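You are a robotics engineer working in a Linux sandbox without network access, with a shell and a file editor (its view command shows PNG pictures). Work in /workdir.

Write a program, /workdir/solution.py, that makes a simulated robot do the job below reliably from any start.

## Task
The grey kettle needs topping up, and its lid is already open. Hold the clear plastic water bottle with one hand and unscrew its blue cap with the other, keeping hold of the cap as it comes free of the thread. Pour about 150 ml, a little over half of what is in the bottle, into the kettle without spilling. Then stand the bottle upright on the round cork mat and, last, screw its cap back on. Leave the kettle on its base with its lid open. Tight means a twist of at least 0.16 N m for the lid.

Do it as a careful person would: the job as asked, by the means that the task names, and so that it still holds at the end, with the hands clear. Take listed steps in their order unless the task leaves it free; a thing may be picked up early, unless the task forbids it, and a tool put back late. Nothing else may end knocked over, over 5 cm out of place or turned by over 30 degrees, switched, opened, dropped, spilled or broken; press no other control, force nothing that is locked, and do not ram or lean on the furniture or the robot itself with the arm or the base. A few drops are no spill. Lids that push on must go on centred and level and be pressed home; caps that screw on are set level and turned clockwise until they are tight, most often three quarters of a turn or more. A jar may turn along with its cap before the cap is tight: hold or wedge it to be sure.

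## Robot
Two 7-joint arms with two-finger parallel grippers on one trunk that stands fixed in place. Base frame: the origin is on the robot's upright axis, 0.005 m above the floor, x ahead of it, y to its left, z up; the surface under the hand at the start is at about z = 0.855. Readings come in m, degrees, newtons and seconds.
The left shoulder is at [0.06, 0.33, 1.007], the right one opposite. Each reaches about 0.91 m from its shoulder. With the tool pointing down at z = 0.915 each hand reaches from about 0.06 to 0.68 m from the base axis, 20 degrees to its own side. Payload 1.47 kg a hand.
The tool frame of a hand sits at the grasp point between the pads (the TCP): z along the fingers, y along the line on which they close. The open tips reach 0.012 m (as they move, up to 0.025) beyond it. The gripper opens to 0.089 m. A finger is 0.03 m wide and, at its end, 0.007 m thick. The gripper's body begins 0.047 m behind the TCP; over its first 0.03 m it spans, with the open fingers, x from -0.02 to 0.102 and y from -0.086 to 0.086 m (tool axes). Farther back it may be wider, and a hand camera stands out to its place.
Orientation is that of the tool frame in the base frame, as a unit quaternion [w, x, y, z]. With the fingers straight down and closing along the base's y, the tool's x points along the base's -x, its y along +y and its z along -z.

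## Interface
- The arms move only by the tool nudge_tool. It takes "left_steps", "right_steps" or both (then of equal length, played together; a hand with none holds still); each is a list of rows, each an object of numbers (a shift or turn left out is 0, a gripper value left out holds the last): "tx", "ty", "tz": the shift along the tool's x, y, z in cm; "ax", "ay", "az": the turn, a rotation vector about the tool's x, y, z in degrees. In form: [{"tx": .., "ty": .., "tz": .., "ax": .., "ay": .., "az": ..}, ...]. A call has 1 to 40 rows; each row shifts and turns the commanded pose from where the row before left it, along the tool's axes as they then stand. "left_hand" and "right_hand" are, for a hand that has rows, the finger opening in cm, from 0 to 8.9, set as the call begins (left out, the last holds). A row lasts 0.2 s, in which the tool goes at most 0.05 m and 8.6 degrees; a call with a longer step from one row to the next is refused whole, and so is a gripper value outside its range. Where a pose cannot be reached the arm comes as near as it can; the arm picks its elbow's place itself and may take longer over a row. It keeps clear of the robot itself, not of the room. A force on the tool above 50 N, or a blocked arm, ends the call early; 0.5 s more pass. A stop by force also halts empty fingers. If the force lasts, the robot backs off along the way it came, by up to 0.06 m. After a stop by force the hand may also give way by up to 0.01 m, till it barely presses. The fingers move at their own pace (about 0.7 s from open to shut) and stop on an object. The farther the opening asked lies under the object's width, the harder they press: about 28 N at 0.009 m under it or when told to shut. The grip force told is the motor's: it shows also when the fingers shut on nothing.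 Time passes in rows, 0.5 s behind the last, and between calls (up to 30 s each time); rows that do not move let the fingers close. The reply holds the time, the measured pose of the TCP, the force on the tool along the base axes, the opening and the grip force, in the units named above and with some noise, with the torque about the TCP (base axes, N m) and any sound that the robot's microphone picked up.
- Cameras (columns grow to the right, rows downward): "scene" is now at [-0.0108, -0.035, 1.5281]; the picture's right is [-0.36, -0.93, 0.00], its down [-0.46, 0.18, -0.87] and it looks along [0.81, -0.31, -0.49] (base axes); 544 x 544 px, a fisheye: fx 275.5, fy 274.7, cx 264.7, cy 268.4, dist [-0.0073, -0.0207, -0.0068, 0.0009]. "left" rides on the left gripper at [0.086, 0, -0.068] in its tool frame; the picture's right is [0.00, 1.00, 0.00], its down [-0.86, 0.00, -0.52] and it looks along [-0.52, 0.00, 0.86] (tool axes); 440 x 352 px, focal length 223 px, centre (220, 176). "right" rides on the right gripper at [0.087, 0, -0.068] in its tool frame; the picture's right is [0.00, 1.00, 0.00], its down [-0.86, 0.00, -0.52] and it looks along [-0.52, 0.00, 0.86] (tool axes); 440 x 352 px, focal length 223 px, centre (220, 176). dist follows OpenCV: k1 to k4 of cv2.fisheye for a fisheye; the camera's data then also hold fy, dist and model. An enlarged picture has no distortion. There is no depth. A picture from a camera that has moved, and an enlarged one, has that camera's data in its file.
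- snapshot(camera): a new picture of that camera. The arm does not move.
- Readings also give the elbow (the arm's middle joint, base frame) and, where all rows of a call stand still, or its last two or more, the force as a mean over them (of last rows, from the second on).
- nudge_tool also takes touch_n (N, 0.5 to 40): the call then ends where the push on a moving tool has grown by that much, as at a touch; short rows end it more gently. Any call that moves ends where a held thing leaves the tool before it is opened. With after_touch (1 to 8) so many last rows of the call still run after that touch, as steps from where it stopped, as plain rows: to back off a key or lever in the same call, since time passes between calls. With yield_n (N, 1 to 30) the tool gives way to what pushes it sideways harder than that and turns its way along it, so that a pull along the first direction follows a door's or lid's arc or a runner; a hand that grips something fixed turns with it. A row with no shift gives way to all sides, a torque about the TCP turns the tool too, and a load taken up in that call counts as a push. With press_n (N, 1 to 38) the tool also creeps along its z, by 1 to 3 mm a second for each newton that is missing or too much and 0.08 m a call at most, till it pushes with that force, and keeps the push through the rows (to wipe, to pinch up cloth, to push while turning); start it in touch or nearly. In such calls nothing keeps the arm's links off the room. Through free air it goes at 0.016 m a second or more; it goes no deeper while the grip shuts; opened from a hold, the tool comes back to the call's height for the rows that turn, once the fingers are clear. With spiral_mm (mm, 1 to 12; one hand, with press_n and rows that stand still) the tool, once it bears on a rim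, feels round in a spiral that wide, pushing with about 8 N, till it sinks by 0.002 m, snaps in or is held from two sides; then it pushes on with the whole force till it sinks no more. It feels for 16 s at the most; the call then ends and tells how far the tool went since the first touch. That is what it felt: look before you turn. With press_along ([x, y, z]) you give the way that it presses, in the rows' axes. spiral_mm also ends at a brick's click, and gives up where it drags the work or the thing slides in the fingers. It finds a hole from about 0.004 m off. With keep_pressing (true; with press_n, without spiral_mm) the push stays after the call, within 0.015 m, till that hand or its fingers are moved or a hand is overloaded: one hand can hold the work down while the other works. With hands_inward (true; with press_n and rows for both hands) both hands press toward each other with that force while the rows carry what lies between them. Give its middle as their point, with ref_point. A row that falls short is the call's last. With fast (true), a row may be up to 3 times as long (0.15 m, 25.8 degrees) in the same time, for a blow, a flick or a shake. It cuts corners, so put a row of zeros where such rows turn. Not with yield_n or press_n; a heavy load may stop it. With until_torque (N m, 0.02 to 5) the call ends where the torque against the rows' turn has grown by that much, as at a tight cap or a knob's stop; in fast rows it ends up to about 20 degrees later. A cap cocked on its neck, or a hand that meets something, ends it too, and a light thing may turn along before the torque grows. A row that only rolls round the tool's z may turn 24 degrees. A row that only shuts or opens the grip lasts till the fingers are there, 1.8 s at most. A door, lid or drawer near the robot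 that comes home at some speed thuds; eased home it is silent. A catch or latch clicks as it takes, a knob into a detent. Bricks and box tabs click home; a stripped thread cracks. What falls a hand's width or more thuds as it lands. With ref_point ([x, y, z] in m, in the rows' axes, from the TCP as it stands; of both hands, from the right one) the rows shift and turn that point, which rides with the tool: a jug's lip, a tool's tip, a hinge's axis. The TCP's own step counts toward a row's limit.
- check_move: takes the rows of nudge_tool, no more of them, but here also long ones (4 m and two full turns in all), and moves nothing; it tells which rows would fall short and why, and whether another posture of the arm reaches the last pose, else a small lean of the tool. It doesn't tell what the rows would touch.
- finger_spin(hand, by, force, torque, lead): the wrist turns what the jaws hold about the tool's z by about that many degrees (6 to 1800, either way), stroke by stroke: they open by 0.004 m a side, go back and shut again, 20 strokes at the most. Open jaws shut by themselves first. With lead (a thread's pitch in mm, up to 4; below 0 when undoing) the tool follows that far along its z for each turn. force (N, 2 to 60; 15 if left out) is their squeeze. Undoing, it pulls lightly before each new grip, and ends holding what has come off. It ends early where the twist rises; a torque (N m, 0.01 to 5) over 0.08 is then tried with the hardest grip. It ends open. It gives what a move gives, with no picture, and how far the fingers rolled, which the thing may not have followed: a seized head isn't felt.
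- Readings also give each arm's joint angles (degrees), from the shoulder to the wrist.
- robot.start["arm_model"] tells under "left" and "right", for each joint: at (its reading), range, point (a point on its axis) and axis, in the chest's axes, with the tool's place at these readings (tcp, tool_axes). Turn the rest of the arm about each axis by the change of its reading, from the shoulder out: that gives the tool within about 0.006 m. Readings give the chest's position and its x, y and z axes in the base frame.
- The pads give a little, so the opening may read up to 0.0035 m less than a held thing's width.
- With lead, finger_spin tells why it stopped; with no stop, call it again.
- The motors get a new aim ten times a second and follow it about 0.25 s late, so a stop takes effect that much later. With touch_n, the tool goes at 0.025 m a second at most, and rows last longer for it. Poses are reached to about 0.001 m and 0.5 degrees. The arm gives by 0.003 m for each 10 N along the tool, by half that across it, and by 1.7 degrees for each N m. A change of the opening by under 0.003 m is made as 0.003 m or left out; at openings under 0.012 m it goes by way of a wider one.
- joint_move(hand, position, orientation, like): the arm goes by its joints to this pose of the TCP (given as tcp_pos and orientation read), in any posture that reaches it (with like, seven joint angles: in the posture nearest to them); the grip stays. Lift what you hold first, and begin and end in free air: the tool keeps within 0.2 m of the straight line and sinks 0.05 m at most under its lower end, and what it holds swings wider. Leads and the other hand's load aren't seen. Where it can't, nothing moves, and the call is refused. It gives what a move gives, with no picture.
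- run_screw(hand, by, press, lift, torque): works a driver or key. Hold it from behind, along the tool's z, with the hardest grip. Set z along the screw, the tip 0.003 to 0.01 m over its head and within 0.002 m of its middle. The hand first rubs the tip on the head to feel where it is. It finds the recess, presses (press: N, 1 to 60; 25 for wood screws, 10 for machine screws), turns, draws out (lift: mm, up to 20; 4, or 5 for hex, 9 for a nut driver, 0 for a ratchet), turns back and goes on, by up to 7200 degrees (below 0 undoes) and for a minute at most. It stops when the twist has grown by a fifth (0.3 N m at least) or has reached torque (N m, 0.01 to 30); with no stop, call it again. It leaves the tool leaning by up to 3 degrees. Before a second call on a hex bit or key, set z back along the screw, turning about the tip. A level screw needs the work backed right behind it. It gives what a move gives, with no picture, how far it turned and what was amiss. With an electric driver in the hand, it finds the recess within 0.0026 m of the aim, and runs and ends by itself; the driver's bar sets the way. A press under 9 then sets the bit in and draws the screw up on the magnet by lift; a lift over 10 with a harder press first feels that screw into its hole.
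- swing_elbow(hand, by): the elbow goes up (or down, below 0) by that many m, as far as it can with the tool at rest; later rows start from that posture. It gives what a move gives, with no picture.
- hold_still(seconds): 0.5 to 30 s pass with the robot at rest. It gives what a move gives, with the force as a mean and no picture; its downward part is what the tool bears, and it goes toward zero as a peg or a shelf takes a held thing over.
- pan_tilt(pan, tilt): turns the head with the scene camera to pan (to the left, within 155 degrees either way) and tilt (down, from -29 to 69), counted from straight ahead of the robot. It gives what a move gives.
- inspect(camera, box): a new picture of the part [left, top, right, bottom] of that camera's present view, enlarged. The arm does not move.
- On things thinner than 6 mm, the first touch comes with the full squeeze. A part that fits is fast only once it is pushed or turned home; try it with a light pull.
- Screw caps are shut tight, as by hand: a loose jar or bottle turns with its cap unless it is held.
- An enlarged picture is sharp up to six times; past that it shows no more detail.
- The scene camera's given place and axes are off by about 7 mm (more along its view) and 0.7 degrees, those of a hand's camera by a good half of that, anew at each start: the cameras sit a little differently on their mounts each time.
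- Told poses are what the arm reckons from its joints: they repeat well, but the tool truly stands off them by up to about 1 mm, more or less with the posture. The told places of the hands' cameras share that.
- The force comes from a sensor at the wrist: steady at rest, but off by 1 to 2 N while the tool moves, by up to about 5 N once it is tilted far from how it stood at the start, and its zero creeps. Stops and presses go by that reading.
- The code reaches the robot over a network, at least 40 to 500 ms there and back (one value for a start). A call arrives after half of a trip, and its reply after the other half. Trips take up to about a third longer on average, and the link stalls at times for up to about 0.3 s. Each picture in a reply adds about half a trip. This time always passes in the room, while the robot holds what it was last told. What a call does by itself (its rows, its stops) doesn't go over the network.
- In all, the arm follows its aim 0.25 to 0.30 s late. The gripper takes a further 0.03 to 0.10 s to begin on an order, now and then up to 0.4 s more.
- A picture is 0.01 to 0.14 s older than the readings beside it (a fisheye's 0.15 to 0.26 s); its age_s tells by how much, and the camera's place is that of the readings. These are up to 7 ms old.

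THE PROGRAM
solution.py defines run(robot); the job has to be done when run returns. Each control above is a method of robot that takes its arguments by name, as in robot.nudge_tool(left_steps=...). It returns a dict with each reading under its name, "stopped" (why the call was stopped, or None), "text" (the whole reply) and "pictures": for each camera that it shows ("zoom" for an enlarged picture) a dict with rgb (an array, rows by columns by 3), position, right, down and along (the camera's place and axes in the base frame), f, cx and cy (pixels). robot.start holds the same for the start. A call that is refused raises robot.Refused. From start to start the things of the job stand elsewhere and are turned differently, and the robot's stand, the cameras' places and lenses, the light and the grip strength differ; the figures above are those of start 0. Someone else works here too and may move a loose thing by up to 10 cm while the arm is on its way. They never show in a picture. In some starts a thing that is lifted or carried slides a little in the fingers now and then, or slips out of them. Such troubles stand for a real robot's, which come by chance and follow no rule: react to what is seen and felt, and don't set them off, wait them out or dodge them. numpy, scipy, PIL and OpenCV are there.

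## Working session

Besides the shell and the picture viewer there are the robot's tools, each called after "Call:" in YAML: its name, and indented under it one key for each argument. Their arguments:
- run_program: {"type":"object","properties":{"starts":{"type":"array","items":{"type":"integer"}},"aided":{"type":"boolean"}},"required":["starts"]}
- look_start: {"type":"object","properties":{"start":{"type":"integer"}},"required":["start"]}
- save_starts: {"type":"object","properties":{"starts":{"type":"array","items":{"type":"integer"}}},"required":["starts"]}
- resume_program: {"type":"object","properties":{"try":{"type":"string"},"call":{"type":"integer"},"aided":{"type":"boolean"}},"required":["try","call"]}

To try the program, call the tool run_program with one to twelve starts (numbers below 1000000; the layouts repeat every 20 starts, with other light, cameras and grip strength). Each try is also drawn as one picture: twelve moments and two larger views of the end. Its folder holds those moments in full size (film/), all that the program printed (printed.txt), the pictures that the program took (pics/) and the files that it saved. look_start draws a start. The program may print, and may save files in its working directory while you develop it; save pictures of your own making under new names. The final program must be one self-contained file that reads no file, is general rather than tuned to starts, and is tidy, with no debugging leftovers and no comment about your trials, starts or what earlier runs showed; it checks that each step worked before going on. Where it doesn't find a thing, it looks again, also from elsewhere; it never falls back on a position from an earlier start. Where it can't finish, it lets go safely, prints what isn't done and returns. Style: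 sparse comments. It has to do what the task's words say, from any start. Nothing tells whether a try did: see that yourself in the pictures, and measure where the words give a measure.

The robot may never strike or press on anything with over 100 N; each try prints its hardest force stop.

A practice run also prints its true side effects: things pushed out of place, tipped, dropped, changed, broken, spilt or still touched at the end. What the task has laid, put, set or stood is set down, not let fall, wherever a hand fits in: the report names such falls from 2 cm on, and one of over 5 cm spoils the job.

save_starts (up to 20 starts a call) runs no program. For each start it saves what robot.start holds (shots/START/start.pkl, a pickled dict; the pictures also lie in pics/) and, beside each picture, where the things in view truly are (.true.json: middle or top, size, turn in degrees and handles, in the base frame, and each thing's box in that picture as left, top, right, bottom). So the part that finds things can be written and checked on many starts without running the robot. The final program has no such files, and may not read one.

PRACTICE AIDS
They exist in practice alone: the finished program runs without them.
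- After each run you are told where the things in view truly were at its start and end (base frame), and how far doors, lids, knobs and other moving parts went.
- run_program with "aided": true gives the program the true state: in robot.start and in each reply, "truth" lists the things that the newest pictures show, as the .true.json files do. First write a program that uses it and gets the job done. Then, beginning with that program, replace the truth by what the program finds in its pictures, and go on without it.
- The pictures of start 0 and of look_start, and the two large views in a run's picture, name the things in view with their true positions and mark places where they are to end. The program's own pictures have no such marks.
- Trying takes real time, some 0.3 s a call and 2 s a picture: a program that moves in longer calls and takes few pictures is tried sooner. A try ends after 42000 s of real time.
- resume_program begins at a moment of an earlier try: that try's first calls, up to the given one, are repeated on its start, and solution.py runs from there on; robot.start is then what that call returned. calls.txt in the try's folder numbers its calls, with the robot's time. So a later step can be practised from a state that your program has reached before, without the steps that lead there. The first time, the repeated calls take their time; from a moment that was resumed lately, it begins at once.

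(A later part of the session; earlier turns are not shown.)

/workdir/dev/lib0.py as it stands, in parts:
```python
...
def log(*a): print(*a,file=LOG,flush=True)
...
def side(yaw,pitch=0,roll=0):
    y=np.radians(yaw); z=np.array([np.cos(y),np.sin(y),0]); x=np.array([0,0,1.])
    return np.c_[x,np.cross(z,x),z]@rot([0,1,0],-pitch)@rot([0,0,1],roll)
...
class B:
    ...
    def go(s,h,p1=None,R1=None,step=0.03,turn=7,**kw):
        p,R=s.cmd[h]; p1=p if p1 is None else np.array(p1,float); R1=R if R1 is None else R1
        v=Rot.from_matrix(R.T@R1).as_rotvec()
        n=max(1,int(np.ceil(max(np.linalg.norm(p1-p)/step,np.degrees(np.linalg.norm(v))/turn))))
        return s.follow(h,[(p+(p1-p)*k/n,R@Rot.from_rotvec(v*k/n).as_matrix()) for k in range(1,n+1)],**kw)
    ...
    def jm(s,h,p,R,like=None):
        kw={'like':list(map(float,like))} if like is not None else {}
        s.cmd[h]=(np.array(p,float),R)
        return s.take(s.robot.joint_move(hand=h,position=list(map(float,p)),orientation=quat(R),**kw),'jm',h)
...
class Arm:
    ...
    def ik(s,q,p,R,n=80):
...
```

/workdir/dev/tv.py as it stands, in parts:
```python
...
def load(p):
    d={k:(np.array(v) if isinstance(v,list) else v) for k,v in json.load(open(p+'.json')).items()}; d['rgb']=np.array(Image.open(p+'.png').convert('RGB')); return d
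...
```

```bash
cd /workdir && cat src/a_vision.py && cat dev/lib0.py
```

```text
"""Uncap the water bottle, pour 150 ml into the kettle, stand it on the mat and recap it.

The right hand holds the bottle from the side; the left hand works the cap from above.
Lengths are in metres and angles in degrees, in the base frame.
"""
import cv2
import numpy as np
from scipy.optimize import least_squares
from scipy.spatial.transform import Rotation

EX, EY, UP = np.eye(3)

COUNTER_GUESS = 0.86
BOTTLE_RADIUS = 0.035
CAP_TOP = 0.2535            # over the bottle's foot; "top" is this point, cap on or off
MOUTH_DEPTH = 0.0035        # the mouth lies this far under it
CAP_HEIGHT = 0.013
CAP_PROFILE = [(0.0135, 0.0), (0.0151, -0.0008), (0.0158, -0.0026), (0.0158, -0.013)]
RING_PROFILE = [(0.0154, -0.0148), (0.0154, -0.0178)]
MAT_RADIUS, MAT_HEIGHT = 0.068, 0.012
KETTLE_RIM_RADIUS, KETTLE_HEIGHT = 0.058, 0.211
BEAKER_RADIUS, BEAKER_HEIGHT = 0.04, 0.12


class Failed(Exception):
    """A step could not be done."""


# ---------------------------------------------------------------- geometry

def turn(axis, degrees):
    return Rotation.from_rotvec(np.radians(degrees) * axis).as_matrix()


def heading(degrees):
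    a = np.radians(degrees)
    return np.stack([np.cos(a), np.sin(a), np.zeros_like(a)], -1)


def bearing(v):
    return np.degrees(np.arctan2(v[..., 1], v[..., 0]))


def flat_distance(a, b):
    return np.linalg.norm(a[..., :2] - b[..., :2], axis=-1)


def at_height(p, z):
    return np.array([p[0], p[1], z])


def lathe(profile, axis=UP):
    """Points on a body of revolution, given as (radius, height) pairs."""
    circle = heading(np.arange(0.0, 360.0, 5.0))
    points = np.vstack([r * circle + h * UP for r, h in profile])
    return Rotation.align_vectors([axis], [UP])[0].apply(points)


def camera_axes(pic):
    return np.array([pic["right"], pic["down"], pic["along"]])


def project(pic, points):
    x, y, z = np.moveaxis((points - pic["position"]) @ camera_axes(pic).T, -1, 0)
    if pic.get("model") == "fisheye":
        r = np.hypot(x, y) + 1e-12
        t = np.arctan2(r, z)
        scale = t * np.polyval([*pic["dist"][::-1], 1.0], t * t) / r
    else:
        scale = 1.0 / np.maximum(z, 1e-3)
    return np.stack([pic["cx"] + pic["f"] * x * scale,
                     pic["cy"] + pic.get("fy", pic["f"]) * y * scale], -1)


def on_plane(pic, pixel, point, normal=UP):
    """Where the ray through a pixel meets a plane."""
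    v = (np.asarray(pixel, float) - [pic["cx"], pic["cy"]]) / [pic["f"], pic.get("fy", pic["f"])]
    if pic.get("model") == "fisheye":
        v = cv2.fisheye.undistortPoints(v.reshape(1, 1, 2), np.eye(3), np.array(pic["dist"])).ravel()
    ray = np.append(v, 1.0) @ camera_axes(pic)
    return pic["position"] + ray * ((point - pic["position"]) @ normal) / (ray @ normal)


def on_counter(p):
    return 0.18 < p[0] < 0.85 and -0.5 < p[1] < 0.62


# ------------------------------------------------------------------ vision

def channels(pic):
    return cv2.split(cv2.GaussianBlur(pic["rgb"].astype(np.float32), (0, 0), 0.7))


def blue_mask(pic):
    r, g, b = channels(pic)
    return (b - g > 0.2 * b + 5) & (b - r > 0.22 * b + 5)


def cork_mask(pic):
    r, g, b = channels(pic)
    return (r - b > 0.27 * r + 6) & (g - b > 0.33 * (r - b)) & (g - b < 0.95 * (r - b)) & (r > 45)


def blobs(mask, least, bridge=1):
    """Pixel lists of a mask's patches, largest first; gaps under `bridge` pixels are spanned."""
    joined = cv2.dilate(mask.astype(np.uint8), np.ones((bridge, bridge), np.uint8))
    labels = cv2.connectedComponents(joined)[1] * mask
    counts = np.bincount(labels.ravel())
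    order = [k for k in np.argsort(-counts) if k and counts[k] >= least]
    return [np.argwhere(labels == k)[:, ::-1] for k in order[:25]]


def fit_outline(pic, pixels, shape, guess, free=(EX, EY), facing=None):
    """Slide a convex shape along the `free` axes till its outline matches a patch.

    `facing` limits the match to the half of the outline on that side of the shape.
    Returns the shape's place and the mean misfit.
    """
    free = np.array(free)
    normals = heading(np.arange(0.0, 360.0, 7.5))[:, :2]
    if facing is not None:
        way = project(pic, guess + 0.005 * facing) - project(pic, guess)
        normals = normals[normals @ way > -0.1 * np.linalg.norm(way)]
    hull = cv2.convexHull(pixels.astype(np.int32))[:, 0] + 0.5
    seen = (hull @ normals.T).max(0) + 0.3
    pixel_size = np.linalg.norm(guess - pic["position"]) / pic["f"]

    def misfit(shift):
        outline = project(pic, shape + guess + shift @ free)
        return ((outline @ normals.T).max(0) - seen) * pixel_size

    fit = least_squares(misfit, np.zeros(len(free)), loss="soft_l1", f_scale=pixel_size, x_scale=0.01)
    return guess + fit.x @ free, np.abs(fit.fun).mean()


def find_tops(pic, z):
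    """Places of blue patches that may be the bottle's top, the likeliest first."""
    patches = [p for p in blobs(blue_mask(pic), 4) if on_counter(on_plane(pic, p.mean(0), z * UP))]
    blue = np.argwhere(blue_mask(pic))[:, ::-1]
    found = []
    for patch in patches:
        top = at_height(on_plane(pic, patch.mean(0), (z - 0.01) * UP), z)
        width = 0.032 * pic["f"] / np.linalg.norm(top - pic["position"])
        label = np.linalg.norm(blue - project(pic, top - 0.15 * UP), axis=1) < 1.5 * width
        wrong_width = abs(np.log((np.ptp(patch[:, 0]) + 1) / width))
        found.append((wrong_width + (label.sum() < 8), top))
    return [top for _, top in sorted(found, key=lambda f: f[0])]


def fit_cap(pic, guess, ranged=False):
    """The top of the capped bottle in a close view; `ranged` also frees its height."""
    shape = lathe(CAP_PROFILE + RING_PROFILE)
    for patch in blobs(blue_mask(pic), 300, 7)[:4]:
        start = at_height(on_plane(pic, patch.mean(0), guess - 0.008 * UP), guess[2])
        top, misfit = fit_outline(pic, patch, shape, start, np.eye(3) if ranged else (EX, EY))
        solid = len(patch) > 0.7 * cv2.contourArea(cv2.convexHull(patch.astype(np.int32)))
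        if solid and misfit < (0.0006 if ranged else 0.0014) and abs(top[2] - guess[2]) < 0.035:
            return top
    return None


def find_mat(pic, z):
    """The middle of the mat's upper face, which lies at height z."""
    shape = lathe([(MAT_RADIUS - 0.001, 0.0), (MAT_RADIUS - 0.001, -0.009)])
    best = None
    for patch in blobs(cork_mask(pic), 150, 7):
        start = on_plane(pic, patch.mean(0), z * UP)
        if on_counter(start):
            middle, misfit = fit_outline(pic, patch, shape, start)
            if misfit < 0.005 and (best is None or misfit < best[1]):
                best = middle, misfit
    return None if best is None else best[0]


def sample(image, pic, points):
    uv = (project(pic, points) - 0.5).astype(np.float32)
    return cv2.remap(image, uv[..., 0], uv[..., 1], cv2.INTER_LINEAR, borderMode=cv2.BORDER_REPLICATE)


def best_place(score, near, span, z):
    """Coarse-to-fine search of a level plane; returns the best place and its score."""
    for step in (span / 55, span / 400):
        ticks = np.arange(-span, span, step)
        grid = np.stack(np.meshgrid(near[0] + ticks, near[1] + ticks, [z]), -1).reshape(-1, 1, 3)
        scores = np.where(grid[:, 0, 0] > 0.25, score(grid), -9.0)
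        near, span = grid[scores.argmax(), 0], 1.5 * step
    return near, scores.max()


def shade_and_tint(pic, blur):
    rgb = cv2.GaussianBlur(pic["rgb"].astype(np.float32), (0, 0), blur)
    return np.log(rgb.mean(2) + 10), np.ptp(rgb, axis=2) / (rgb.max(2) + 10)


def find_kettle(pic, z, near=(0.55, -0.1), span=0.36):
    """The middle of the kettle's rim: a dark opening on a plain grey body with a black foot."""
    shade, tint = shade_and_tint(pic, max(0.6, pic["f"] / 900))
    circle = heading(np.arange(0.0, 360.0, 12.0))

    def score(grid):
        front = heading(bearing(pic["position"] - grid) + np.arange(-66.0, 67.0, 12.0))
        inside = sample(shade, pic, grid + (KETTLE_RIM_RADIUS - 0.008) * circle)
        rim = sample(shade, pic, grid + (KETTLE_RIM_RADIUS + 0.001) * circle)
        upper, lower = grid + 0.061 * front - 0.03 * UP, grid + 0.072 * front - 0.165 * UP
        body = sample(shade, pic, upper)
        foot = sample(shade, pic, grid + 0.078 * front - 0.195 * UP)
        hole = sample(shade, pic, grid + 0.025 * circle[::3]).mean(1, keepdims=True)
        return (2 * np.tanh(2 * (rim - inside)).mean(1) + np.tanh(2 * (body - hole)).mean(1)
                + np.tanh(2 * (sample(shade, pic, lower) - foot)).mean(1)
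                - 3 * np.abs(np.diff(body)).mean(1) - 2 * np.median(sample(tint, pic, upper), axis=1))

    place, value = best_place(score, near, span, z)
    find_kettle.value = value
    return place if value > 1.7 else None


def find_beaker(pic, z):
    """The top of the white beaker: a plain bright cylinder with darker surroundings."""
    shade, tint = shade_and_tint(pic, 0.6)
    drops = np.linspace(0.02, 0.1, 6)[:, None] * UP

    def score(grid):
        toward = bearing(pic["position"] - grid)
        walls = [grid + 0.036 * heading(toward + a) - drops for a in (-45, 0, 45)]
        wall = [sample(shade, pic, w) for w in walls]
        beside = [sample(shade, pic, grid + 0.055 * heading(toward + a) - drops) for a in (-80, 80)]
        below = sample(shade, pic, grid + 0.052 * heading(toward + np.linspace(-50, 50, 6)) - BEAKER_HEIGHT * UP)
        edges = [np.tanh(2 * (w - o)).mean(1) for w, o in zip(wall, (beside[0], below, beside[1]))]
        return (np.min(edges, 0) + np.mean(edges, 0) - 3 * np.mean([w.std(1) for w in wall], 0)
                - 2 * sample(tint, pic, walls[1]).mean(1))

    place, value = best_place(score, (0.6, 0.15), 0.36, z)
    find_beaker.value = value
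    return place if value > 0.7 else None
import numpy as np
from scipy.spatial.transform import Rotation as Rot
np.set_printoptions(precision=4,suppress=True,linewidth=170)
LOG=open('log.txt','w')
def log(*a): print(*a,file=LOG,flush=True)
def rot(axis,deg): return Rot.from_rotvec(np.radians(deg)*np.array(axis,float)).as_matrix()
def side(yaw,pitch=0,roll=0):
    y=np.radians(yaw); z=np.array([np.cos(y),np.sin(y),0]); x=np.array([0,0,1.])
    return np.c_[x,np.cross(z,x),z]@rot([0,1,0],-pitch)@rot([0,0,1],roll)
def down(yaw): return rot([0,0,1],yaw)@np.diag([-1.,1,-1])
def quat(R):
    x,y,z,w=Rot.from_matrix(R).as_quat(); return [w,x,y,z]
UP=np.array([0,0,1.])
class B:
    def __init__(s,robot): s.robot=robot; s.r=robot.start; s.th={}; s.take(s.r,'start'); s.cmd={h:s.pose(h) for h in('left','right')}
    def take(s,r,name,hand=None):
        for t in r.get('truth',[]): s.th[t['name']]=t
        if 'left_tcp_pos' in r:
            s.r=r
            for h in ([hand] if hand else ['left','right']):
                log(name,h,'t',r['time_s'],r[h+'_tcp_pos'],'F',r[h+'_contact_force'],r.get(h+'_mean force'),'M',r[h+'_moment'],'o',r[h+'_opening'],r[h+'_finger_force'],'q',[round(v) for v in r[h+'_joint angles']],r['stopped'] or '')
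            ex=[l for l in r['text'].split('\n') if not l.startswith(('left','right','time_s','chest','head'))]
            if ex: log('    ',ex)
        return r
    def truth(s,*names):
        for n in names or ('large water bottle','lid'):
            t=s.th.get(n)
            if t: log('    T',{k:v for k,v in t.items() if k not in('size','box')})
    def pose(s,h):
        w,x,y,z=s.r[h+'_orientation']; return np.array(s.r[h+'_tcp_pos']),Rot.from_quat([x,y,z,w]).as_matrix()
    def rows(s,h,poses):
        p,R=s.cmd[h]; rows=[]
        for p1,R1 in poses:
            t=R.T@(p1-p)*100; a=np.degrees(Rot.from_matrix(R.T@R1).as_rotvec())
            rows.append(dict(zip(('tx','ty','tz','ax','ay','az'),map(float,np.r_[t,a])))); p,R=p1,R1
        return rows
    def follow(s,h,poses,grip=None,name='move',**kw):
        rows=s.rows(h,poses)
        if grip is not None: kw[h+'_hand']=grip
        for i in range(0,len(rows),40):
            r=s.take(s.robot.nudge_tool(**{h+'_steps':rows[i:i+40]},**kw),name,h)
            if r['stopped']: break
        s.cmd[h]=s.pose(h) if r['stopped'] else poses[-1]
        return r
    def go(s,h,p1=None,R1=None,step=0.03,turn=7,**kw):
        p,R=s.cmd[h]; p1=p if p1 is None else np.array(p1,float); R1=R if R1 is None else R1
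        v=Rot.from_matrix(R.T@R1).as_rotvec()
        n=max(1,int(np.ceil(max(np.linalg.norm(p1-p)/step,np.degrees(np.linalg.norm(v))/turn))))
        return s.follow(h,[(p+(p1-p)*k/n,R@Rot.from_rotvec(v*k/n).as_matrix()) for k in range(1,n+1)],**kw)
    def grip(s,h,cm,n=1): return s.take(s.robot.nudge_tool(**{h+'_steps':[{'tx':0}]*n,h+'_hand':cm}),'grip',h)
    def hold(s,t,h=None): return s.take(s.robot.hold_still(seconds=t),'hold',h)
    def jm(s,h,p,R,like=None):
        kw={'like':list(map(float,like))} if like is not None else {}
        s.cmd[h]=(np.array(p,float),R)
        return s.take(s.robot.joint_move(hand=h,position=list(map(float,p)),orientation=quat(R),**kw),'jm',h)
    def snap(s,c): return s.take(s.robot.snapshot(camera=c),'snap')['pictures'][c]
    def zoom(s,c,pic,P,half):
        u,v=project(pic,np.array(P))
        H,W=pic['rgb'].shape[:2]; hw=half*W/H
        u=np.clip(u,hw,W-hw); v=np.clip(v,half,H-half)
        return s.take(s.robot.inspect(camera=c,box=[int(u-hw),int(v-half),int(u+hw),int(v+half)]),'zoom')['pictures']['zoom']
def project(pic,P):
    d=(np.asarray(P)-pic['position'])@np.array([pic['right'],pic['down'],pic['along']]).T
    x,y,z=d[...,0],d[...,1],d[...,2]
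    if pic.get('model')=='fisheye':
        r=np.hypot(x,y)+1e-12; t=np.arctan2(r,z); k=pic['dist']
        s=t*(1+k[0]*t**2+k[1]*t**4+k[2]*t**6+k[3]*t**8)/r
    else: s=1/z
    return np.stack([pic['cx']+pic['f']*x*s,pic['cy']+pic.get('fy',pic['f'])*y*s],-1)
class Arm:
    def __init__(s,start,hand):
        m=start['arm_model'][hand]; c=np.array(start['chest position'])
        s.at=np.radians(m['at']); s.lim=np.radians(m['range'])
        s.pt=np.array(m['point'])+c; s.ax=np.array(m['axis']); s.ax/=np.linalg.norm(s.ax,axis=1)[:,None]
        s.tcp=np.array(m['tcp'])+c; s.R=Rot.from_matrix(np.array(m['tool_axes']).T).as_matrix()
    def fk(s,q):
        R=np.eye(3); t=np.zeros(3); P=[];A=[]
        Rs=Rot.from_rotvec(s.ax*(q-s.at)[:,None]).as_matrix()
        for i in range(7):
            P.append(R@s.pt[i]+t); A.append(R@s.ax[i])
            t=t+R@(s.pt[i]-Rs[i]@s.pt[i]); R=R@Rs[i]
        return R@s.tcp+t,R@s.R,np.array(P),np.array(A)
    def ik(s,q,p,R,n=80):
        q=np.radians(q)
        for k in range(n):
            p0,R0,P,A=s.fk(q)
            e=np.r_[p-p0,0.3*Rot.from_matrix(R@R0.T).as_rotvec()]
            if np.linalg.norm(e)<1e-5: break
            J=np.vstack([np.cross(A,p0-P).T,0.3*A.T])
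            d=J.T@np.linalg.solve(J@J.T+1e-4*np.eye(6),e)
            d*=min(1,0.3/max(np.abs(d).max(),1e-9))
            q=np.clip(q+d,s.lim[:,0],s.lim[:,1])
        return np.degrees(q),np.linalg.norm(e)
```

```bash
cd /workdir && cat dev/e1.py; echo -------; cat dev/e2.py; echo -------; cat dev/e3.py; echo ------; cat dev/tv.py; nproc; free -g
```

```text
def run(robot):
    b=B(robot); A=Arm(robot.start,'right')
    b.go('left',[0.3,0.3,1.28],name='--')
    b.take(robot.pan_tilt(pan=0,tilt=45),'--')
    p=np.array([0.42,-0.08,1.25]); q,e=A.ik([10,-30,0,130,120,45,-130],p,side(65))
    b.jm('right',p,side(65),q)
    bot=np.array(b.th['large water bottle']['centre']); z0=b.th['large water bottle']['foot_top_z'][0]
    yaw=np.degrees(np.arctan2(bot[1]+.33,bot[0]-.06))+30
    R=side(yaw); g=np.array([bot[0],bot[1],z0+0.10]); pre=g-0.06*R[:,2]
    b.go('right',pre+0.28*UP,R,name='--')
    b.go('right',pre+0.12*UP,R,name='--')
    rp=b.snap('right'); b.zoom('right',rp,b.th['lid']['centre'],60)
    b.go('right',pre,R)
    b.go('right',g,R,step=0.015)
    b.grip('right',5.6); b.truth()
    cap=np.array(b.th['lid']['centre']); top=b.th['lid']['foot_top_z'][1]
    b.go('left',[cap[0],cap[1],1.22],down(0),grip=5.0,name='--')
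    b.go('left',[cap[0],cap[1],top+0.03],down(0),name='--')
    b.go('left',[cap[0],cap[1],top+0.011],down(0),step=0.005)
    lp=b.snap('left'); b.zoom('left',lp,cap,60)
    b.grip('left',2.0); b.truth()
    b.zoom('left',lp,cap,60)
    sc=b.snap('scene'); b.zoom('scene',sc,cap,40)
    for i in range(14):
        b.take(robot.nudge_tool(left_steps=[{'az':-2 if i<2 else -12}]*2),'turn','left'); b.truth('lid')
    b.truth()
    b.zoom('left',lp,cap,60)
-------
def run(robot):
    b=B(robot)
    sc=b.snap('scene')
    pl,Rl=b.pose('left')
    b.go('left',[0.40,0.36,1.26],Rl,name='--')
    M=np.array([0.416,0.214,0.881]); R=side(80)
    p,R0=b.pose('right')
    b.go('right',p+0.012*UP,R0,step=0.01)
    b.go('right',M+0.12*UP,R,step=0.02); b.truth('large water bottle')
    b.go('right',M+0.09*UP,R,step=0.002,touch_n=2.0); b.truth('large water bottle')
    b.grip('right',8.5); b.truth('large water bottle')
    b.grip('right',5.6); b.truth('large water bottle')
    bot=np.array(b.th['large water bottle']['centre'])
    seat=np.array([bot[0],bot[1],0.881+1.1328-0.869])
    b.go('left',seat+0.1*UP,Rl,name='--')
    b.go('left',seat+0.025*UP,Rl); b.truth('lid')
    lp=b.snap('left'); b.zoom('left',lp,seat-0.015*UP,60)
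    b.go('left',seat-0.002*UP,Rl,step=0.001,touch_n=3); b.truth('lid')
    for i in range(13):
        r=b.take(robot.nudge_tool(left_steps=[{'az':8,'tz':0.0078}]*3,until_torque=0.3),'turn','left'); b.truth('lid')
        if r['stopped']: break
    b.truth('large water bottle')
    b.zoom('left',lp,seat+0.005*UP,60)
-------
import pickle
def run(robot):
    b=B(robot); AL=Arm(robot.start,'left'); AR=Arm(robot.start,'right')
    p=np.array([0.33,0.42,1.29]); q,e=AL.ik([-20,-20,0,85,0,115,110],p,down(-50)); b.jm('left',p,down(-50),q)
    p=np.array([0.33,-0.44,1.29]); q,e=AR.ik([-20,-20,0,85,0,115,-140],p,down(-60)); b.jm('right',p,down(-60),q)
    b.take(robot.pan_tilt(pan=0,tilt=45),'--')
    D={}
    sc=D['scene']=b.snap('scene')
    k=b.th['kettle']; a=np.radians(k['yaw']); K=np.array([k['centre'][0]-0.031*np.cos(a),k['centre'][1]-0.031*np.sin(a),k['foot_top_z'][1]])
    bot=np.array(b.th['large water bottle']['centre']); M=np.array(b.th['cork trivet']['centre'])
    D['zcap']=b.zoom('scene',sc,bot+0.12*UP,45)
    D['zkettle']=b.zoom('scene',sc,K-0.03*UP,60)
    D['left']=b.snap('left')
    pickle.dump((D,b.th,K),open('data.pkl','wb'))
------
import pickle,glob,time,json
exec(open('src/a_vision.py').read())
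np.set_printoptions(precision=1,suppress=True,linewidth=170)
for f in sorted(glob.glob('runs/010*/data.pkl')):
    D,th,K=pickle.load(open(f,'rb')); z0=th['large water bottle']['foot_top_z'][0]
    T=at_height(th['large water bottle']['centre'],z0+CAP_TOP); M=at_height(th['cork trivet']['centre'],z0+.012)
    e=lambda a,b: None if a is None else (a-b)[:2]*1000
    t=time.time()
    tops=find_tops(D['scene'],T[2]); c=fit_cap(D['zcap'],tops[0])
    m=find_mat(D['scene'],M[2]); ml=find_mat(D['left'],M[2])
    k=find_kettle(D['scene'],K[2]); v1=find_kettle.value; k2=find_kettle(D['zkettle'],K[2],K,0.05); v2=find_kettle.value
    find_kettle(D['scene'],K[2],(0.55,0.3),0.33); v3=find_kettle.value
    bk=find_beaker(D['scene'],z0+.12)
    print(f[14:16],'top',e(tops[0],T),len(tops),e(c,T),'mat',e(m,M),e(ml,M),'ket',e(k,K),e(k2,K),'%.1f %.1f %.1f'%(v1,v2,v3),'bk',e(bk,0*K),'%.1f'%find_beaker.value,'%.1fs'%(time.time()-t))
from PIL import Image
def load(p):
    d={k:(np.array(v) if isinstance(v,list) else v) for k,v in json.load(open(p+'.json')).items()}; d['rgb']=np.array(Image.open(p+'.png').convert('RGB')); return d
np.set_printoptions(precision=4)
ims=[]
for p,g in [('runs/006_start4/pics/008_zoom',[.422,-.032,1.1225]),('runs/006_start4/pics/018_zoom',[.422,-.032,1.1225]),('runs/006_start4/pics/020_zoom',[.422,-.032,1.1225]),('runs/003_start0/pics/041_zoom',[.43,.03,1.1225])]:
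    pic=load(p); patch=blobs(blue_mask(pic),300,7)[0]; sh=lathe(CAP_PROFILE+RING_PROFILE)
    P,m=fit_outline(pic,patch,sh,np.array(g),np.eye(3)); print(p,P-g,m)
    im=pic['rgb'].copy(); mk=blue_mask(pic).astype(np.uint8); im[(mk-cv2.erode(mk,np.ones((3,3))))>0]=(0,255,0)
    for u,v in project(pic,sh+P): im[int(v),int(u)]=(255,255,0)
    ims.append(im[30:320,90:350])
Image.fromarray(np.hstack(ims)).resize((1560,435)).save('pics/a.png')
2
               total        used        free      shared  buff/cache   available
Mem:               3           0           3           0           0           3
Swap:              0           0           0
```

```bash
cd /workdir && ls runs/008_start4 runs/009_start4 runs/010_start20 && cat runs/009_start4/log.txt | cut -c1-260 | head -120
```

```text
runs/008_start4:
calls.txt
film
film.png
log.txt
pics
printed.txt
solution.py

runs/009_start4:
calls.txt
film
film.png
log.txt
pics
printed.txt
solution.py

runs/010_start20:
calls.txt
data.pkl
film
film.png
log.txt
pics
printed.txt
solution.py
start left t 177.6 [0.4205, 0.2501, 1.2505] F [0.6, -0.3, 0.2] None M [0.04, 0.09, 0.01] o 0.0311 27.6 q [61, -14, -38, 79, -9, 112, 137] 
start right t 177.6 [0.5359, -0.0514, 0.991] F [-0.1, 0.2, -1.8] None M [0.0, 0.0, -0.03] o 0.0672 27.6 q [19, 2, -2, 143, 138, 62, -157] 
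     ['4.16 times; it has an f, cx and cy of its own']
-- left t 179.4 [0.3997, 0.3599, 1.2599] F [0.6, -0.2, 0.4] None M [0.03, 0.08, 0.01] o 0.0311 28.0 q [58, -22, -41, 81, -16, 116, 128] 
move right t 180.5 [0.5359, -0.0501, 1.003] F [0.1, 0.4, -1.7] None M [-0.01, -0.01, -0.03] o 0.0672 27.9 q [19, 0, -1, 143, 138, 60, -156] 
move right t 184.1 [0.4149, 0.2151, 0.9999] F [-0.1, 0.2, -1.8] None M [-0.01, -0.03, -0.03] o 0.0672 27.9 q [39, 16, 9, 122, 139, 54, -157] 
    T {'name': 'large water bottle', 'centre': [0.415, 0.216, 1.024], 'yaw': -43.0, 'tilt': 0, 'foot_top_z': [0.899, 1.15]}
move right t 187.1 [0.415, 0.2144, 0.9812] F [-0.2, 0.1, -1.4] None M [-0.06, -0.02, -0.04] o 0.0672 28.1 q [39, 18, 9, 122, 140, 56, -158] stopped in row 12 (right hand): the force on the tool changed by as much as was asked; the commanded pose now lies on th
     ["stopped in row 12 (right hand): the force on the tool changed by as much as was asked; the commanded pose now lies on the row's line, as far along as the tool got"]
    T {'name': 'large water bottle', 'centre': [0.415, 0.215, 1.006], 'yaw': -43.0, 'tilt': 0, 'foot_top_z': [0.881, 1.131]}
grip right t 188.1 [0.415, 0.2144, 0.9814] F [-0.4, 0.2, 0.2] [-0.25, 0.16, -0.02] M [-0.01, -0.03, -0.07] o 0.0847 0.1 q [39, 18, 9, 122, 140, 56, -158] 
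    T {'name': 'large water bottle', 'centre': [0.415, 0.215, 1.006], 'yaw': -43.0, 'tilt': 0, 'foot_top_z': [0.881, 1.131]}
grip right t 189.1 [0.4151, 0.2141, 0.9813] F [-0.2, -0.4, 0.4] [-0.24, -0.15, 0.35] M [-0.05, -0.02, -0.05] o 0.0672 27.8 q [39, 18, 9, 122, 140, 56, -158] 
    T {'name': 'large water bottle', 'centre': [0.415, 0.215, 1.006], 'yaw': -43.0, 'tilt': 0, 'foot_top_z': [0.881, 1.131]}
-- left t 190.8 [0.4149, 0.2156, 1.2446] F [0.8, 0.4, 0.9] None M [-0.03, 0.09, 0.01] o 0.0311 27.6 q [61, -13, -34, 80, -7, 110, 141] 
move left t 192.0 [0.4141, 0.2145, 1.1692] F [0.6, -0.2, 0.5] None M [0.03, 0.09, 0.0] o 0.0311 28.1 q [61, -21, -32, 100, -11, 98, 145] 
    T {'name': 'lid', 'centre': [0.414, 0.214, 1.152], 'yaw': -117.0, 'tilt': 0, 'foot_top_z': [1.146, 1.159]}
move left t 196.8 [0.4153, 0.2144, 1.1542] F [0.5, 0.0, 1.2] None M [-0.01, 0.09, 0.01] o 0.0311 27.5 q [60, -22, -32, 104, -11, 95, 145] stopped in row 19 (left hand): the force on the tool changed by as much as was asked; the commanded pose now lies on the r
     ["stopped in row 19 (left hand): the force on the tool changed by as much as was asked; the commanded pose now lies on the row's line, as far along as the tool got"]
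    T {'name': 'lid', 'centre': [0.415, 0.214, 1.137], 'yaw': -117.0, 'tilt': 0, 'foot_top_z': [1.131, 1.144]}
turn left t 198.1 [0.4149, 0.2139, 1.1544] F [0.5, 0.3, 0.3] None M [-0.05, 0.06, 0.0] o 0.0311 27.9 q [63, -22, -34, 104, -12, 96, 122] 
    T {'name': 'lid', 'centre': [0.415, 0.214, 1.137], 'yaw': -141.0, 'tilt': 0, 'foot_top_z': [1.131, 1.144]}
turn left t 199.3 [0.4145, 0.2149, 1.1532] F [0.7, 0.4, 0.5] None M [0.04, 0.05, 0.0] o 0.0311 28.3 q [69, -24, -37, 104, -14, 96, 100] 
    T {'name': 'lid', 'centre': [0.414, 0.214, 1.136], 'yaw': -165.0, 'tilt': 0, 'foot_top_z': [1.13, 1.143]}
turn left t 200.6 [0.4146, 0.2149, 1.1537] F [0.8, 0.5, 0.8] None M [-0.04, 0.09, 0.0] o 0.0311 27.8 q [75, -26, -41, 104, -17, 97, 79] 
    T {'name': 'lid', 'centre': [0.414, 0.215, 1.137], 'yaw': 171.0, 'tilt': 0, 'foot_top_z': [1.13, 1.143]}
turn left t 201.9 [0.4147, 0.2152, 1.1534] F [0.6, 0.6, 0.3] None M [-0.09, 0.07, 0.0] o 0.0311 27.8 q [81, -29, -44, 103, -20, 98, 58] 
    T {'name': 'lid', 'centre': [0.414, 0.215, 1.136], 'yaw': 147.0, 'tilt': 0, 'foot_top_z': [1.13, 1.143]}
turn left t 203.1 [0.4145, 0.2146, 1.1531] F [0.7, 0.2, 0.2] None M [-0.01, 0.08, 0.0] o 0.0311 27.9 q [87, -32, -47, 103, -23, 99, 37] 
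    T {'name': 'lid', 'centre': [0.414, 0.215, 1.136], 'yaw': 123.0, 'tilt': 0, 'foot_top_z': [1.13, 1.143]}
turn left t 204.4 [0.415, 0.2145, 1.152] F [0.9, -0.2, 0.4] None M [0.03, 0.14, 0.01] o 0.0311 28.5 q [93, -36, -49, 103, -26, 101, 16] 
    T {'name': 'lid', 'centre': [0.414, 0.215, 1.135], 'yaw': 99.0, 'tilt': 0, 'foot_top_z': [1.129, 1.142]}
turn left t 205.7 [0.4147, 0.2149, 1.1517] F [0.6, -0.2, 0.5] None M [0.02, 0.09, 0.01] o 0.0311 27.8 q [99, -40, -50, 103, -30, 104, -3] 
    T {'name': 'lid', 'centre': [0.414, 0.215, 1.135], 'yaw': 75.0, 'tilt': 0, 'foot_top_z': [1.128, 1.141]}
turn left t 206.9 [0.4145, 0.2149, 1.1513] F [0.7, -0.1, 0.4] None M [0.02, 0.1, 0.01] o 0.0311 28.1 q [105, -44, -51, 102, -34, 106, -24] 
    T {'name': 'lid', 'centre': [0.414, 0.215, 1.134], 'yaw': 51.0, 'tilt': 0, 'foot_top_z': [1.128, 1.141]}
turn left t 208.2 [0.4146, 0.215, 1.1516] F [0.7, -0.3, 0.4] None M [0.02, 0.08, 0.01] o 0.0311 28.8 q [110, -49, -50, 101, -38, 110, -44] 
    T {'name': 'lid', 'centre': [0.415, 0.215, 1.135], 'yaw': 27.0, 'tilt': 0, 'foot_top_z': [1.128, 1.141]}
turn left t 209.4 [0.4143, 0.2143, 1.1511] F [0.7, 0.0, 0.6] None M [0.0, 0.1, 0.0] o 0.0311 28.1 q [115, -54, -50, 101, -42, 114, -64] 
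    T {'name': 'lid', 'centre': [0.414, 0.215, 1.134], 'yaw': 3.0, 'tilt': 0, 'foot_top_z': [1.128, 1.141]}
turn left t 210.7 [0.4144, 0.215, 1.1512] F [0.6, 0.0, 0.5] None M [-0.01, 0.08, 0.0] o 0.0311 27.8 q [120, -58, -48, 100, -46, 118, -84] 
    T {'name': 'lid', 'centre': [0.415, 0.215, 1.134], 'yaw': -21.0, 'tilt': 0, 'foot_top_z': [1.128, 1.141]}
turn left t 211.9 [0.4149, 0.2149, 1.1508] F [0.6, 0.2, 0.5] None M [-0.02, 0.08, 0.0] o 0.0311 28.0 q [125, -62, -47, 99, -49, 121, -104] 
    T {'name': 'lid', 'centre': [0.415, 0.215, 1.134], 'yaw': -45.0, 'tilt': 0, 'foot_top_z': [1.127, 1.141]}
turn left t 213.3 [0.4149, 0.2147, 1.1501] F [0.7, -0.2, 0.5] None M [0.03, 0.11, 0.01] o 0.0311 27.9 q [129, -66, -45, 99, -52, 126, -126] 
    T {'name': 'lid', 'centre': [0.415, 0.214, 1.133], 'yaw': -69.0, 'tilt': 0, 'foot_top_z': [1.127, 1.14]}
    T {'name': 'large water bottle', 'centre': [0.415, 0.215, 1.006], 'yaw': -43.0, 'tilt': 0, 'foot_top_z': [0.881, 1.131]}
```

View /workdir/runs/008_start4/film.png

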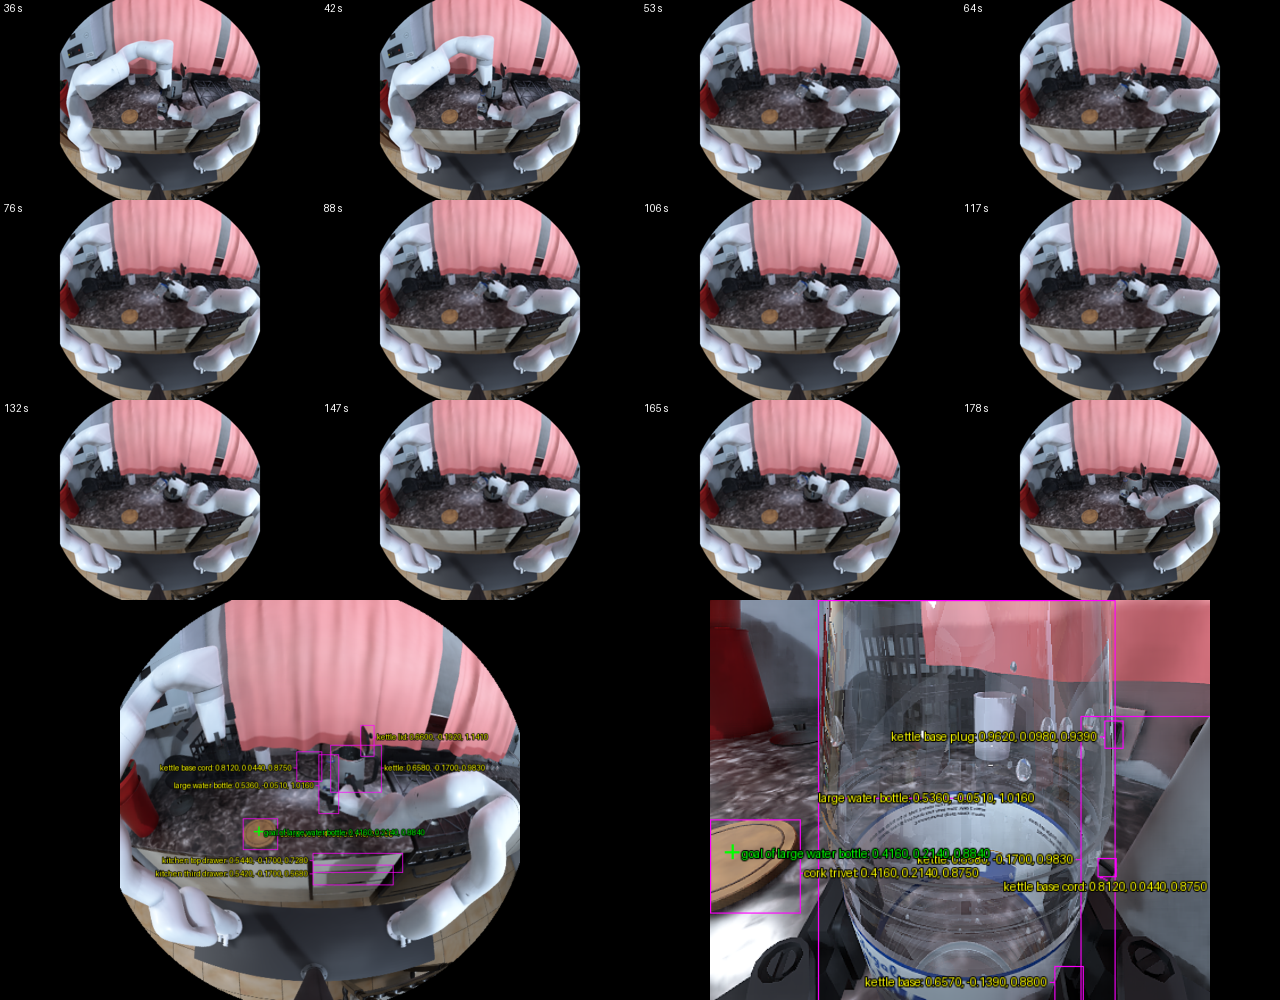

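```bash
cd /workdir && cat runs/006_start4/log.txt | cut -c1-230 | head -70; cat runs/007_start4/log.txt | cut -c1-230 | head -40; sed -n '/^def run/,$p' runs/008_start4/solution.py
```

```text
start left t 0.0 [0.2869, 0.1437, 1.2901] F [0.0, 0.0, 0.0] None M [0.0, 0.0, 0.0] o 0.0889 0.0 q [49, -19, -6, 79, -2, 119, -138] 
start right t 0.0 [0.2838, -0.1486, 1.29] F [0.0, 0.0, 0.0] None M [0.0, 0.0, 0.0] o 0.0889 0.1 q [46, -20, -4, 80, -2, 120, -139] 
-- left t 1.8 [0.2994, 0.2998, 1.2802] F [0.1, -0.5, -0.2] None M [0.06, 0.01, 0.01] o 0.0889 0.0 q [46, -32, -18, 88, -11, 122, -156] 
-- left t 3.1 [0.2994, 0.2998, 1.2804] F [0.1, -0.1, 0.0] None M [0.02, 0.01, 0.0] o 0.0889 0.1 q [46, -32, -18, 88, -11, 122, -156] 
-- right t 3.1 [0.2838, -0.1486, 1.2899] F [0.1, -0.3, 0.1] None M [0.05, 0.01, 0.0] o 0.0889 0.0 q [46, -20, -4, 80, -2, 120, -139] 
jm right t 6.0 [0.4198, -0.08, 1.2501] F [0.1, 0.0, 0.1] None M [-0.01, 0.0, 0.0] o 0.0889 0.0 q [16, -41, 0, 143, 100, 50, -105] 
-- right t 6.8 [0.4005, -0.0884, 1.2485] F [0.2, 0.4, 0.3] None M [-0.01, -0.01, 0.02] o 0.0889 0.0 q [17, -44, -3, 144, 96, 55, -104] 
-- right t 8.7 [0.401, -0.0877, 1.0892] F [0.2, -0.3, 0.1] None M [0.0, -0.01, 0.03] o 0.0889 0.0 q [17, -34, -7, 160, 107, 63, -132] 
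move right t 10.7 [0.4011, -0.0882, 0.9688] F [-0.1, 0.1, 0.1] None M [-0.01, 0.01, -0.01] o 0.0889 0.1 q [17, -11, -11, 163, 113, 76, -155] 
move right t 12.2 [0.422, -0.0317, 0.969] F [0.1, -0.2, 0.1] None M [0.01, -0.01, 0.02] o 0.0889 0.0 q [22, -5, -5, 156, 124, 73, -157] 
grip right t 13.3 [0.4222, -0.0322, 0.9691] F [0.3, -0.4, 1.1] [0.28, -0.2, 0.54] M [0.02, 0.01, 0.02] o 0.0672 28.4 q [22, -4, -5, 156, 124, 73, -157] 
    T {'name': 'large water bottle', 'centre': [0.422, -0.032, 0.994], 'yaw': -53.0, 'tilt': 0, 'foot_top_z': [0.869, 1.119]}
    T {'name': 'lid', 'centre': [0.422, -0.032, 1.116], 'yaw': -53.0, 'tilt': 0, 'foot_top_z': [1.109, 1.122]}
-- left t 16.4 [0.4227, -0.0318, 1.2212] F [-0.1, 0.2, 0.2] None M [-0.02, -0.02, 0.01] o 0.05 0.1 q [50, 20, -8, 47, 3, 112, -136] 
-- left t 17.8 [0.4213, -0.0316, 1.1518] F [0.1, 0.0, 0.1] None M [0.01, 0.01, 0.0] o 0.05 0.1 q [51, 10, -7, 74, 1, 96, -136] 
move left t 19.2 [0.4218, -0.0323, 1.1324] F [0.2, 0.2, 0.2] None M [-0.04, 0.02, 0.0] o 0.05 0.1 q [51, 9, -7, 79, 1, 92, -136] 
grip left t 20.8 [0.4219, -0.0321, 1.1328] F [-0.2, 1.7, 0.7] [-0.03, 0.96, 0.47] M [-0.01, 0.0, -0.01] o 0.0311 28.1 q [51, 9, -7, 79, 1, 92, -136] 
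    T {'name': 'large water bottle', 'centre': [0.422, -0.032, 0.994], 'yaw': -53.0, 'tilt': 0, 'foot_top_z': [0.869, 1.119]}
    T {'name': 'lid', 'centre': [0.422, -0.032, 1.116], 'yaw': -53.0, 'tilt': 0, 'foot_top_z': [1.109, 1.122]}
turn left t 22.3 [0.4217, -0.0324, 1.1329] F [0.1, 1.7, 0.8] None M [0.11, 0.04, -0.27] o 0.0311 27.6 q [51, 9, -7, 78, 1, 93, -132] 
    T {'name': 'lid', 'centre': [0.422, -0.032, 1.116], 'yaw': -50.0, 'tilt': 0, 'foot_top_z': [1.109, 1.122]}
turn left t 23.4 [0.4221, -0.0323, 1.1329] F [-1.0, 1.4, 0.3] None M [0.05, 0.08, -0.27] o 0.0311 27.7 q [51, 9, -7, 78, 1, 93, -128] 
    T {'name': 'lid', 'centre': [0.422, -0.032, 1.116], 'yaw': -46.0, 'tilt': 0, 'foot_top_z': [1.109, 1.122]}
turn left t 24.4 [0.422, -0.0321, 1.1331] F [-0.5, 1.6, 0.3] None M [0.0, 0.06, -0.02] o 0.0311 28.1 q [52, 9, -8, 78, 1, 93, -104] 
    T {'name': 'lid', 'centre': [0.422, -0.032, 1.116], 'yaw': -21.0, 'tilt': 0, 'foot_top_z': [1.11, 1.123]}
turn left t 25.5 [0.4219, -0.0322, 1.1333] F [0.4, 0.4, 2.2] None M [0.01, 0.02, 0.0] o 0.0311 27.9 q [52, 9, -9, 79, 2, 92, -80] 
    T {'name': 'lid', 'centre': [0.422, -0.032, 1.116], 'yaw': 2.0, 'tilt': 0, 'foot_top_z': [1.11, 1.123]}
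turn left t 26.6 [0.4222, -0.0322, 1.1336] F [0.0, 0.3, 2.7] None M [0.0, 0.01, -0.02] o 0.0311 27.6 q [53, 9, -10, 79, 2, 92, -56] 
    T {'name': 'lid', 'centre': [0.422, -0.032, 1.117], 'yaw': 26.0, 'tilt': 0, 'foot_top_z': [1.11, 1.123]}
turn left t 27.6 [0.4226, -0.0323, 1.134] F [-0.7, 0.7, 2.5] None M [-0.02, -0.01, -0.04] o 0.0311 28.1 q [54, 9, -10, 79, 2, 92, -32] 
    T {'name': 'lid', 'centre': [0.422, -0.032, 1.117], 'yaw': 51.0, 'tilt': 0, 'foot_top_z': [1.11, 1.123]}
turn left t 28.7 [0.4222, -0.0321, 1.1344] F [1.3, 0.3, 2.8] None M [-0.09, -0.04, -0.04] o 0.0311 27.7 q [62, 9, -19, 79, 3, 92, -9] 
    T {'name': 'lid', 'centre': [0.422, -0.032, 1.117], 'yaw': 74.0, 'tilt': 0, 'foot_top_z': [1.111, 1.124]}
turn left t 29.7 [0.4228, -0.0319, 1.1344] F [1.0, 0.7, 4.2] None M [-0.04, -0.09, -0.04] o 0.0311 28.1 q [62, 9, -20, 78, 4, 92, 15] 
    T {'name': 'lid', 'centre': [0.422, -0.032, 1.117], 'yaw': 99.0, 'tilt': 0, 'foot_top_z': [1.111, 1.124]}
turn left t 30.8 [0.4227, -0.0316, 1.1346] F [0.9, 1.4, 4.6] None M [0.03, 0.06, -0.03] o 0.0311 27.1 q [63, 9, -21, 79, 3, 92, 39] 
    T {'name': 'lid', 'centre': [0.422, -0.032, 1.118], 'yaw': 123.0, 'tilt': 0, 'foot_top_z': [1.111, 1.124]}
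turn left t 31.8 [0.4225, -0.0315, 1.1349] F [1.2, 1.8, 4.2] None M [0.03, 0.03, -0.03] o 0.0311 27.4 q [64, 9, -22, 79, 4, 92, 62] 
    T {'name': 'lid', 'centre': [0.422, -0.032, 1.118], 'yaw': 147.0, 'tilt': 0, 'foot_top_z': [1.112, 1.125]}
turn left t 32.8 [0.4224, -0.0316, 1.1353] F [0.4, 1.6, 5.0] None M [0.06, 0.03, -0.03] o 0.0311 27.9 q [64, 9, -22, 79, 4, 92, 86] 
    T {'name': 'lid', 'centre': [0.422, -0.032, 1.118], 'yaw': 171.0, 'tilt': 0, 'foot_top_z': [1.112, 1.125]}
turn left t 33.9 [0.4227, -0.0319, 1.1357] F [-0.5, 2.3, 5.2] None M [0.08, -0.09, -0.03] o 0.0311 27.8 q [65, 10, -24, 78, 4, 93, 110] 
    T {'name': 'lid', 'centre': [0.422, -0.032, 1.119], 'yaw': -165.0, 'tilt': 0, 'foot_top_z': [1.112, 1.125]}
turn left t 34.9 [0.4225, -0.0318, 1.1359] F [-0.8, 1.9, 5.3] None M [0.06, -0.02, 0.0] o 0.0311 27.6 q [66, 10, -24, 78, 4, 93, 134] 
    T {'name': 'lid', 'centre': [0.422, -0.032, 1.119], 'yaw': -141.0, 'tilt': 0, 'foot_top_z': [1.112, 1.125]}
turn left t 36.0 [0.4221, -0.0319, 1.1359] F [-0.6, 2.0, 5.3] None M [0.02, -0.02, 0.0] o 0.0311 28.5 q [67, 10, -26, 78, 4, 93, 158] 
    T {'name': 'lid', 'centre': [0.422, -0.032, 1.119], 'yaw': -117.0, 'tilt': 0, 'foot_top_z': [1.112, 1.125]}
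    T {'name': 'large water bottle', 'centre': [0.422, -0.032, 0.994], 'yaw': -53.0, 'tilt': 0, 'foot_top_z': [0.869, 1.119]}
    T {'name': 'lid', 'centre': [0.422, -0.032, 1.119], 'yaw': -117.0, 'tilt': 0, 'foot_top_z': [1.112, 1.125]}
start left t 36.1 [0.4221, -0.0319, 1.1358] F [0.0, 1.5, 5.0] None M [0.07, -0.05, 0.01] o 0.0311 27.9 q [67, 10, -26, 78, 4, 93, 158] 
start right t 36.1 [0.4218, -0.0326, 0.9691] F [0.2, -0.7, 0.5] None M [0.08, 0.02, 0.03] o 0.0672 28.1 q [22, -5, -5, 156, 124, 73, -157] 
     ['2.93 times; it has an f, cx and cy of its own']
pull left t 38.0 [0.4221, -0.0317, 1.1363] F [-0.1, 1.5, -0.2] None M [0.01, 0.01, 0.0] o 0.0311 27.8 q [67, 10, -25, 78, 4, 93, 158] 
    T {'name': 'large water bottle', 'centre': [0.422, -0.032, 0.994], 'yaw': -53.0, 'tilt': 0, 'foot_top_z': [0.869, 1.119]}
    T {'name': 'lid', 'centre': [0.422, -0.032, 1.119], 'yaw': -117.0, 'tilt': 0, 'foot_top_z': [1.113, 1.126]}
move left t 41.0 [0.4224, -0.0326, 1.1567] F [0.2, 0.1, -0.2] None M [-0.02, 0.02, 0.01] o 0.0311 27.6 q [66, 12, -25, 72, 5, 97, 158] 
    T {'name': 'large water bottle', 'centre': [0.422, -0.032, 0.994], 'yaw': -53.0, 'tilt': 0, 'foot_top_z': [0.869, 1.119]}
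    T {'name': 'lid', 'centre': [0.422, -0.033, 1.14], 'yaw': -117.0, 'tilt': 0, 'foot_top_z': [1.133, 1.146]}
def run(robot):
    b=B(robot)
    sc=b.snap('scene')
    p,R=b.pose('left')
    b.go('left',p+0.06*UP,R,name='--'); b.go('left',[0.42,0.25,1.25],R,name='--')
    K=np.array([0.657,-0.139,1.081]); yaw=54
    d=np.array([np.sin(np.radians(yaw)),-np.cos(np.radians(yaw)),0])
    def pose(t):
        R=side(yaw,0,t)
        m=K-d*np.interp(t,[0,60],[0.15,0.015])+UP*np.interp(t,[0,60,85],[0.06,0.075,0.045])
        return m-0.15*R[:,0],R
    p,R=b.pose('right')
    b.go('right',p+0.02*UP,R,step=0.01); b.truth()
    b.go('right',*pose(0),step=0.02); b.truth()
    b.follow('right',[pose(t) for t in range(4,61,4)]); b.truth()
    def w(t=1):
        r=b.take(robot.hold_still(seconds=t),'--','right'); return r['right_mean force'][2]
    w0=w()
    for t in list(range(62,80,3))+list(range(80,104,2)):
        b.follow('right',[pose(t)],name='--'); f=b.r['right_contact_force'][2]
        if t in(74,80,84,88,92): b.zoom('scene',sc,K-0.09*d,62)
        ws=[w() for i in range(4)]
        log(t,b.r['time_s'],f,ws,b.r['right_moment'],b.th['large water bottle']['tilt'])
        if ws[-1]-w0>1.7: break
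    b.follow('right',[pose(t) for t in np.linspace(t,0,25)[1:]]); b.truth()
    b.zoom('scene',sc,K-0.15*d-0.1*UP,62)
```

```bash
cd /workdir && cat > dev/e4.py <<'EOF'
def run(robot):
    b=B(robot); A=Arm(robot.start,'right')
    b.go('left',[0.3,0.35,1.28],name='--')
    p=np.array([0.42,-0.08,1.25]); q,e=A.ik([10,-30,0,130,120,45,-130],p,side(65))
    b.jm('right',p,side(65),q)
    b.go('right',p,side(65,0,85))
    def w(t=0.5):
        r=robot.hold_still(seconds=t); return r['right_mean force'][2]
    def series(name,f,n=14):
        out=[]
        for i in range(n):
            f(1 if i%2 else -1); out.append(w())
        log('##',name,' '.join('%.2f'%v for v in out),'sd diff %.3f'%np.diff(out).std())
    series('rest',lambda s:robot.hold_still(seconds=3),25)
    series('roll2',lambda s:robot.nudge_tool(right_steps=[{'az':2*s}]))
    series('roll.5',lambda s:robot.nudge_tool(right_steps=[{'az':.5*s}]))
    series('roll2slow',lambda s:robot.nudge_tool(right_steps=[{'az':.2*s}]*10))
    series('roll+.5',lambda s:robot.nudge_tool(right_steps=[{'az':.5}]))
    series('t1mm',lambda s:robot.nudge_tool(right_steps=[{'tz':.1*s}]))
    series('t5mm',lambda s:robot.nudge_tool(right_steps=[{'tz':.5*s}]))
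    series('t30mm',lambda s:robot.nudge_tool(right_steps=[{'tz':3*s}]))
    series('zero rows',lambda s:robot.nudge_tool(right_steps=[{'tz':0}]))
    series('left moves',lambda s:robot.nudge_tool(left_steps=[{'tz':s}]))
    series('rest',lambda s:robot.hold_still(seconds=3),25)
    r=robot.nudge_tool(right_steps=[{'az':2},{'az':0},{'az':0}]); log(r['text'])
    r=robot.hold_still(seconds=0.5); log(r['text'])
EOF
cat dev/lib0.py dev/e4.py > solution.py
python3 - <<'EOF'
import json,glob
for n in range(20):
    ys=None
    for f in glob.glob(f'/workdir/shots/{n}/**/*.true.json',recursive=True):
        d=json.load(open(f)); d=d if isinstance(d,list) else d.get('things',d)
        for t in d:
            if t['name']=='kettle': ys=t['yaw']
    print(n,ys,end='; ')
EOF
```

```text
0 -93.0; 1 -89.0; 2 -92.0; 3 -96.0; 4 -87.0; 5 -85.0; 6 -90.0; 7 -91.0; 8 -88.0; 9 None; 10 -90.0; 11 -85.0; 12 -91.0; 13 -94.0; 14 -96.0; 15 -91.0; 16 -87.0; 17 -89.0; 18 -96.0; 19 -91.0; 
```

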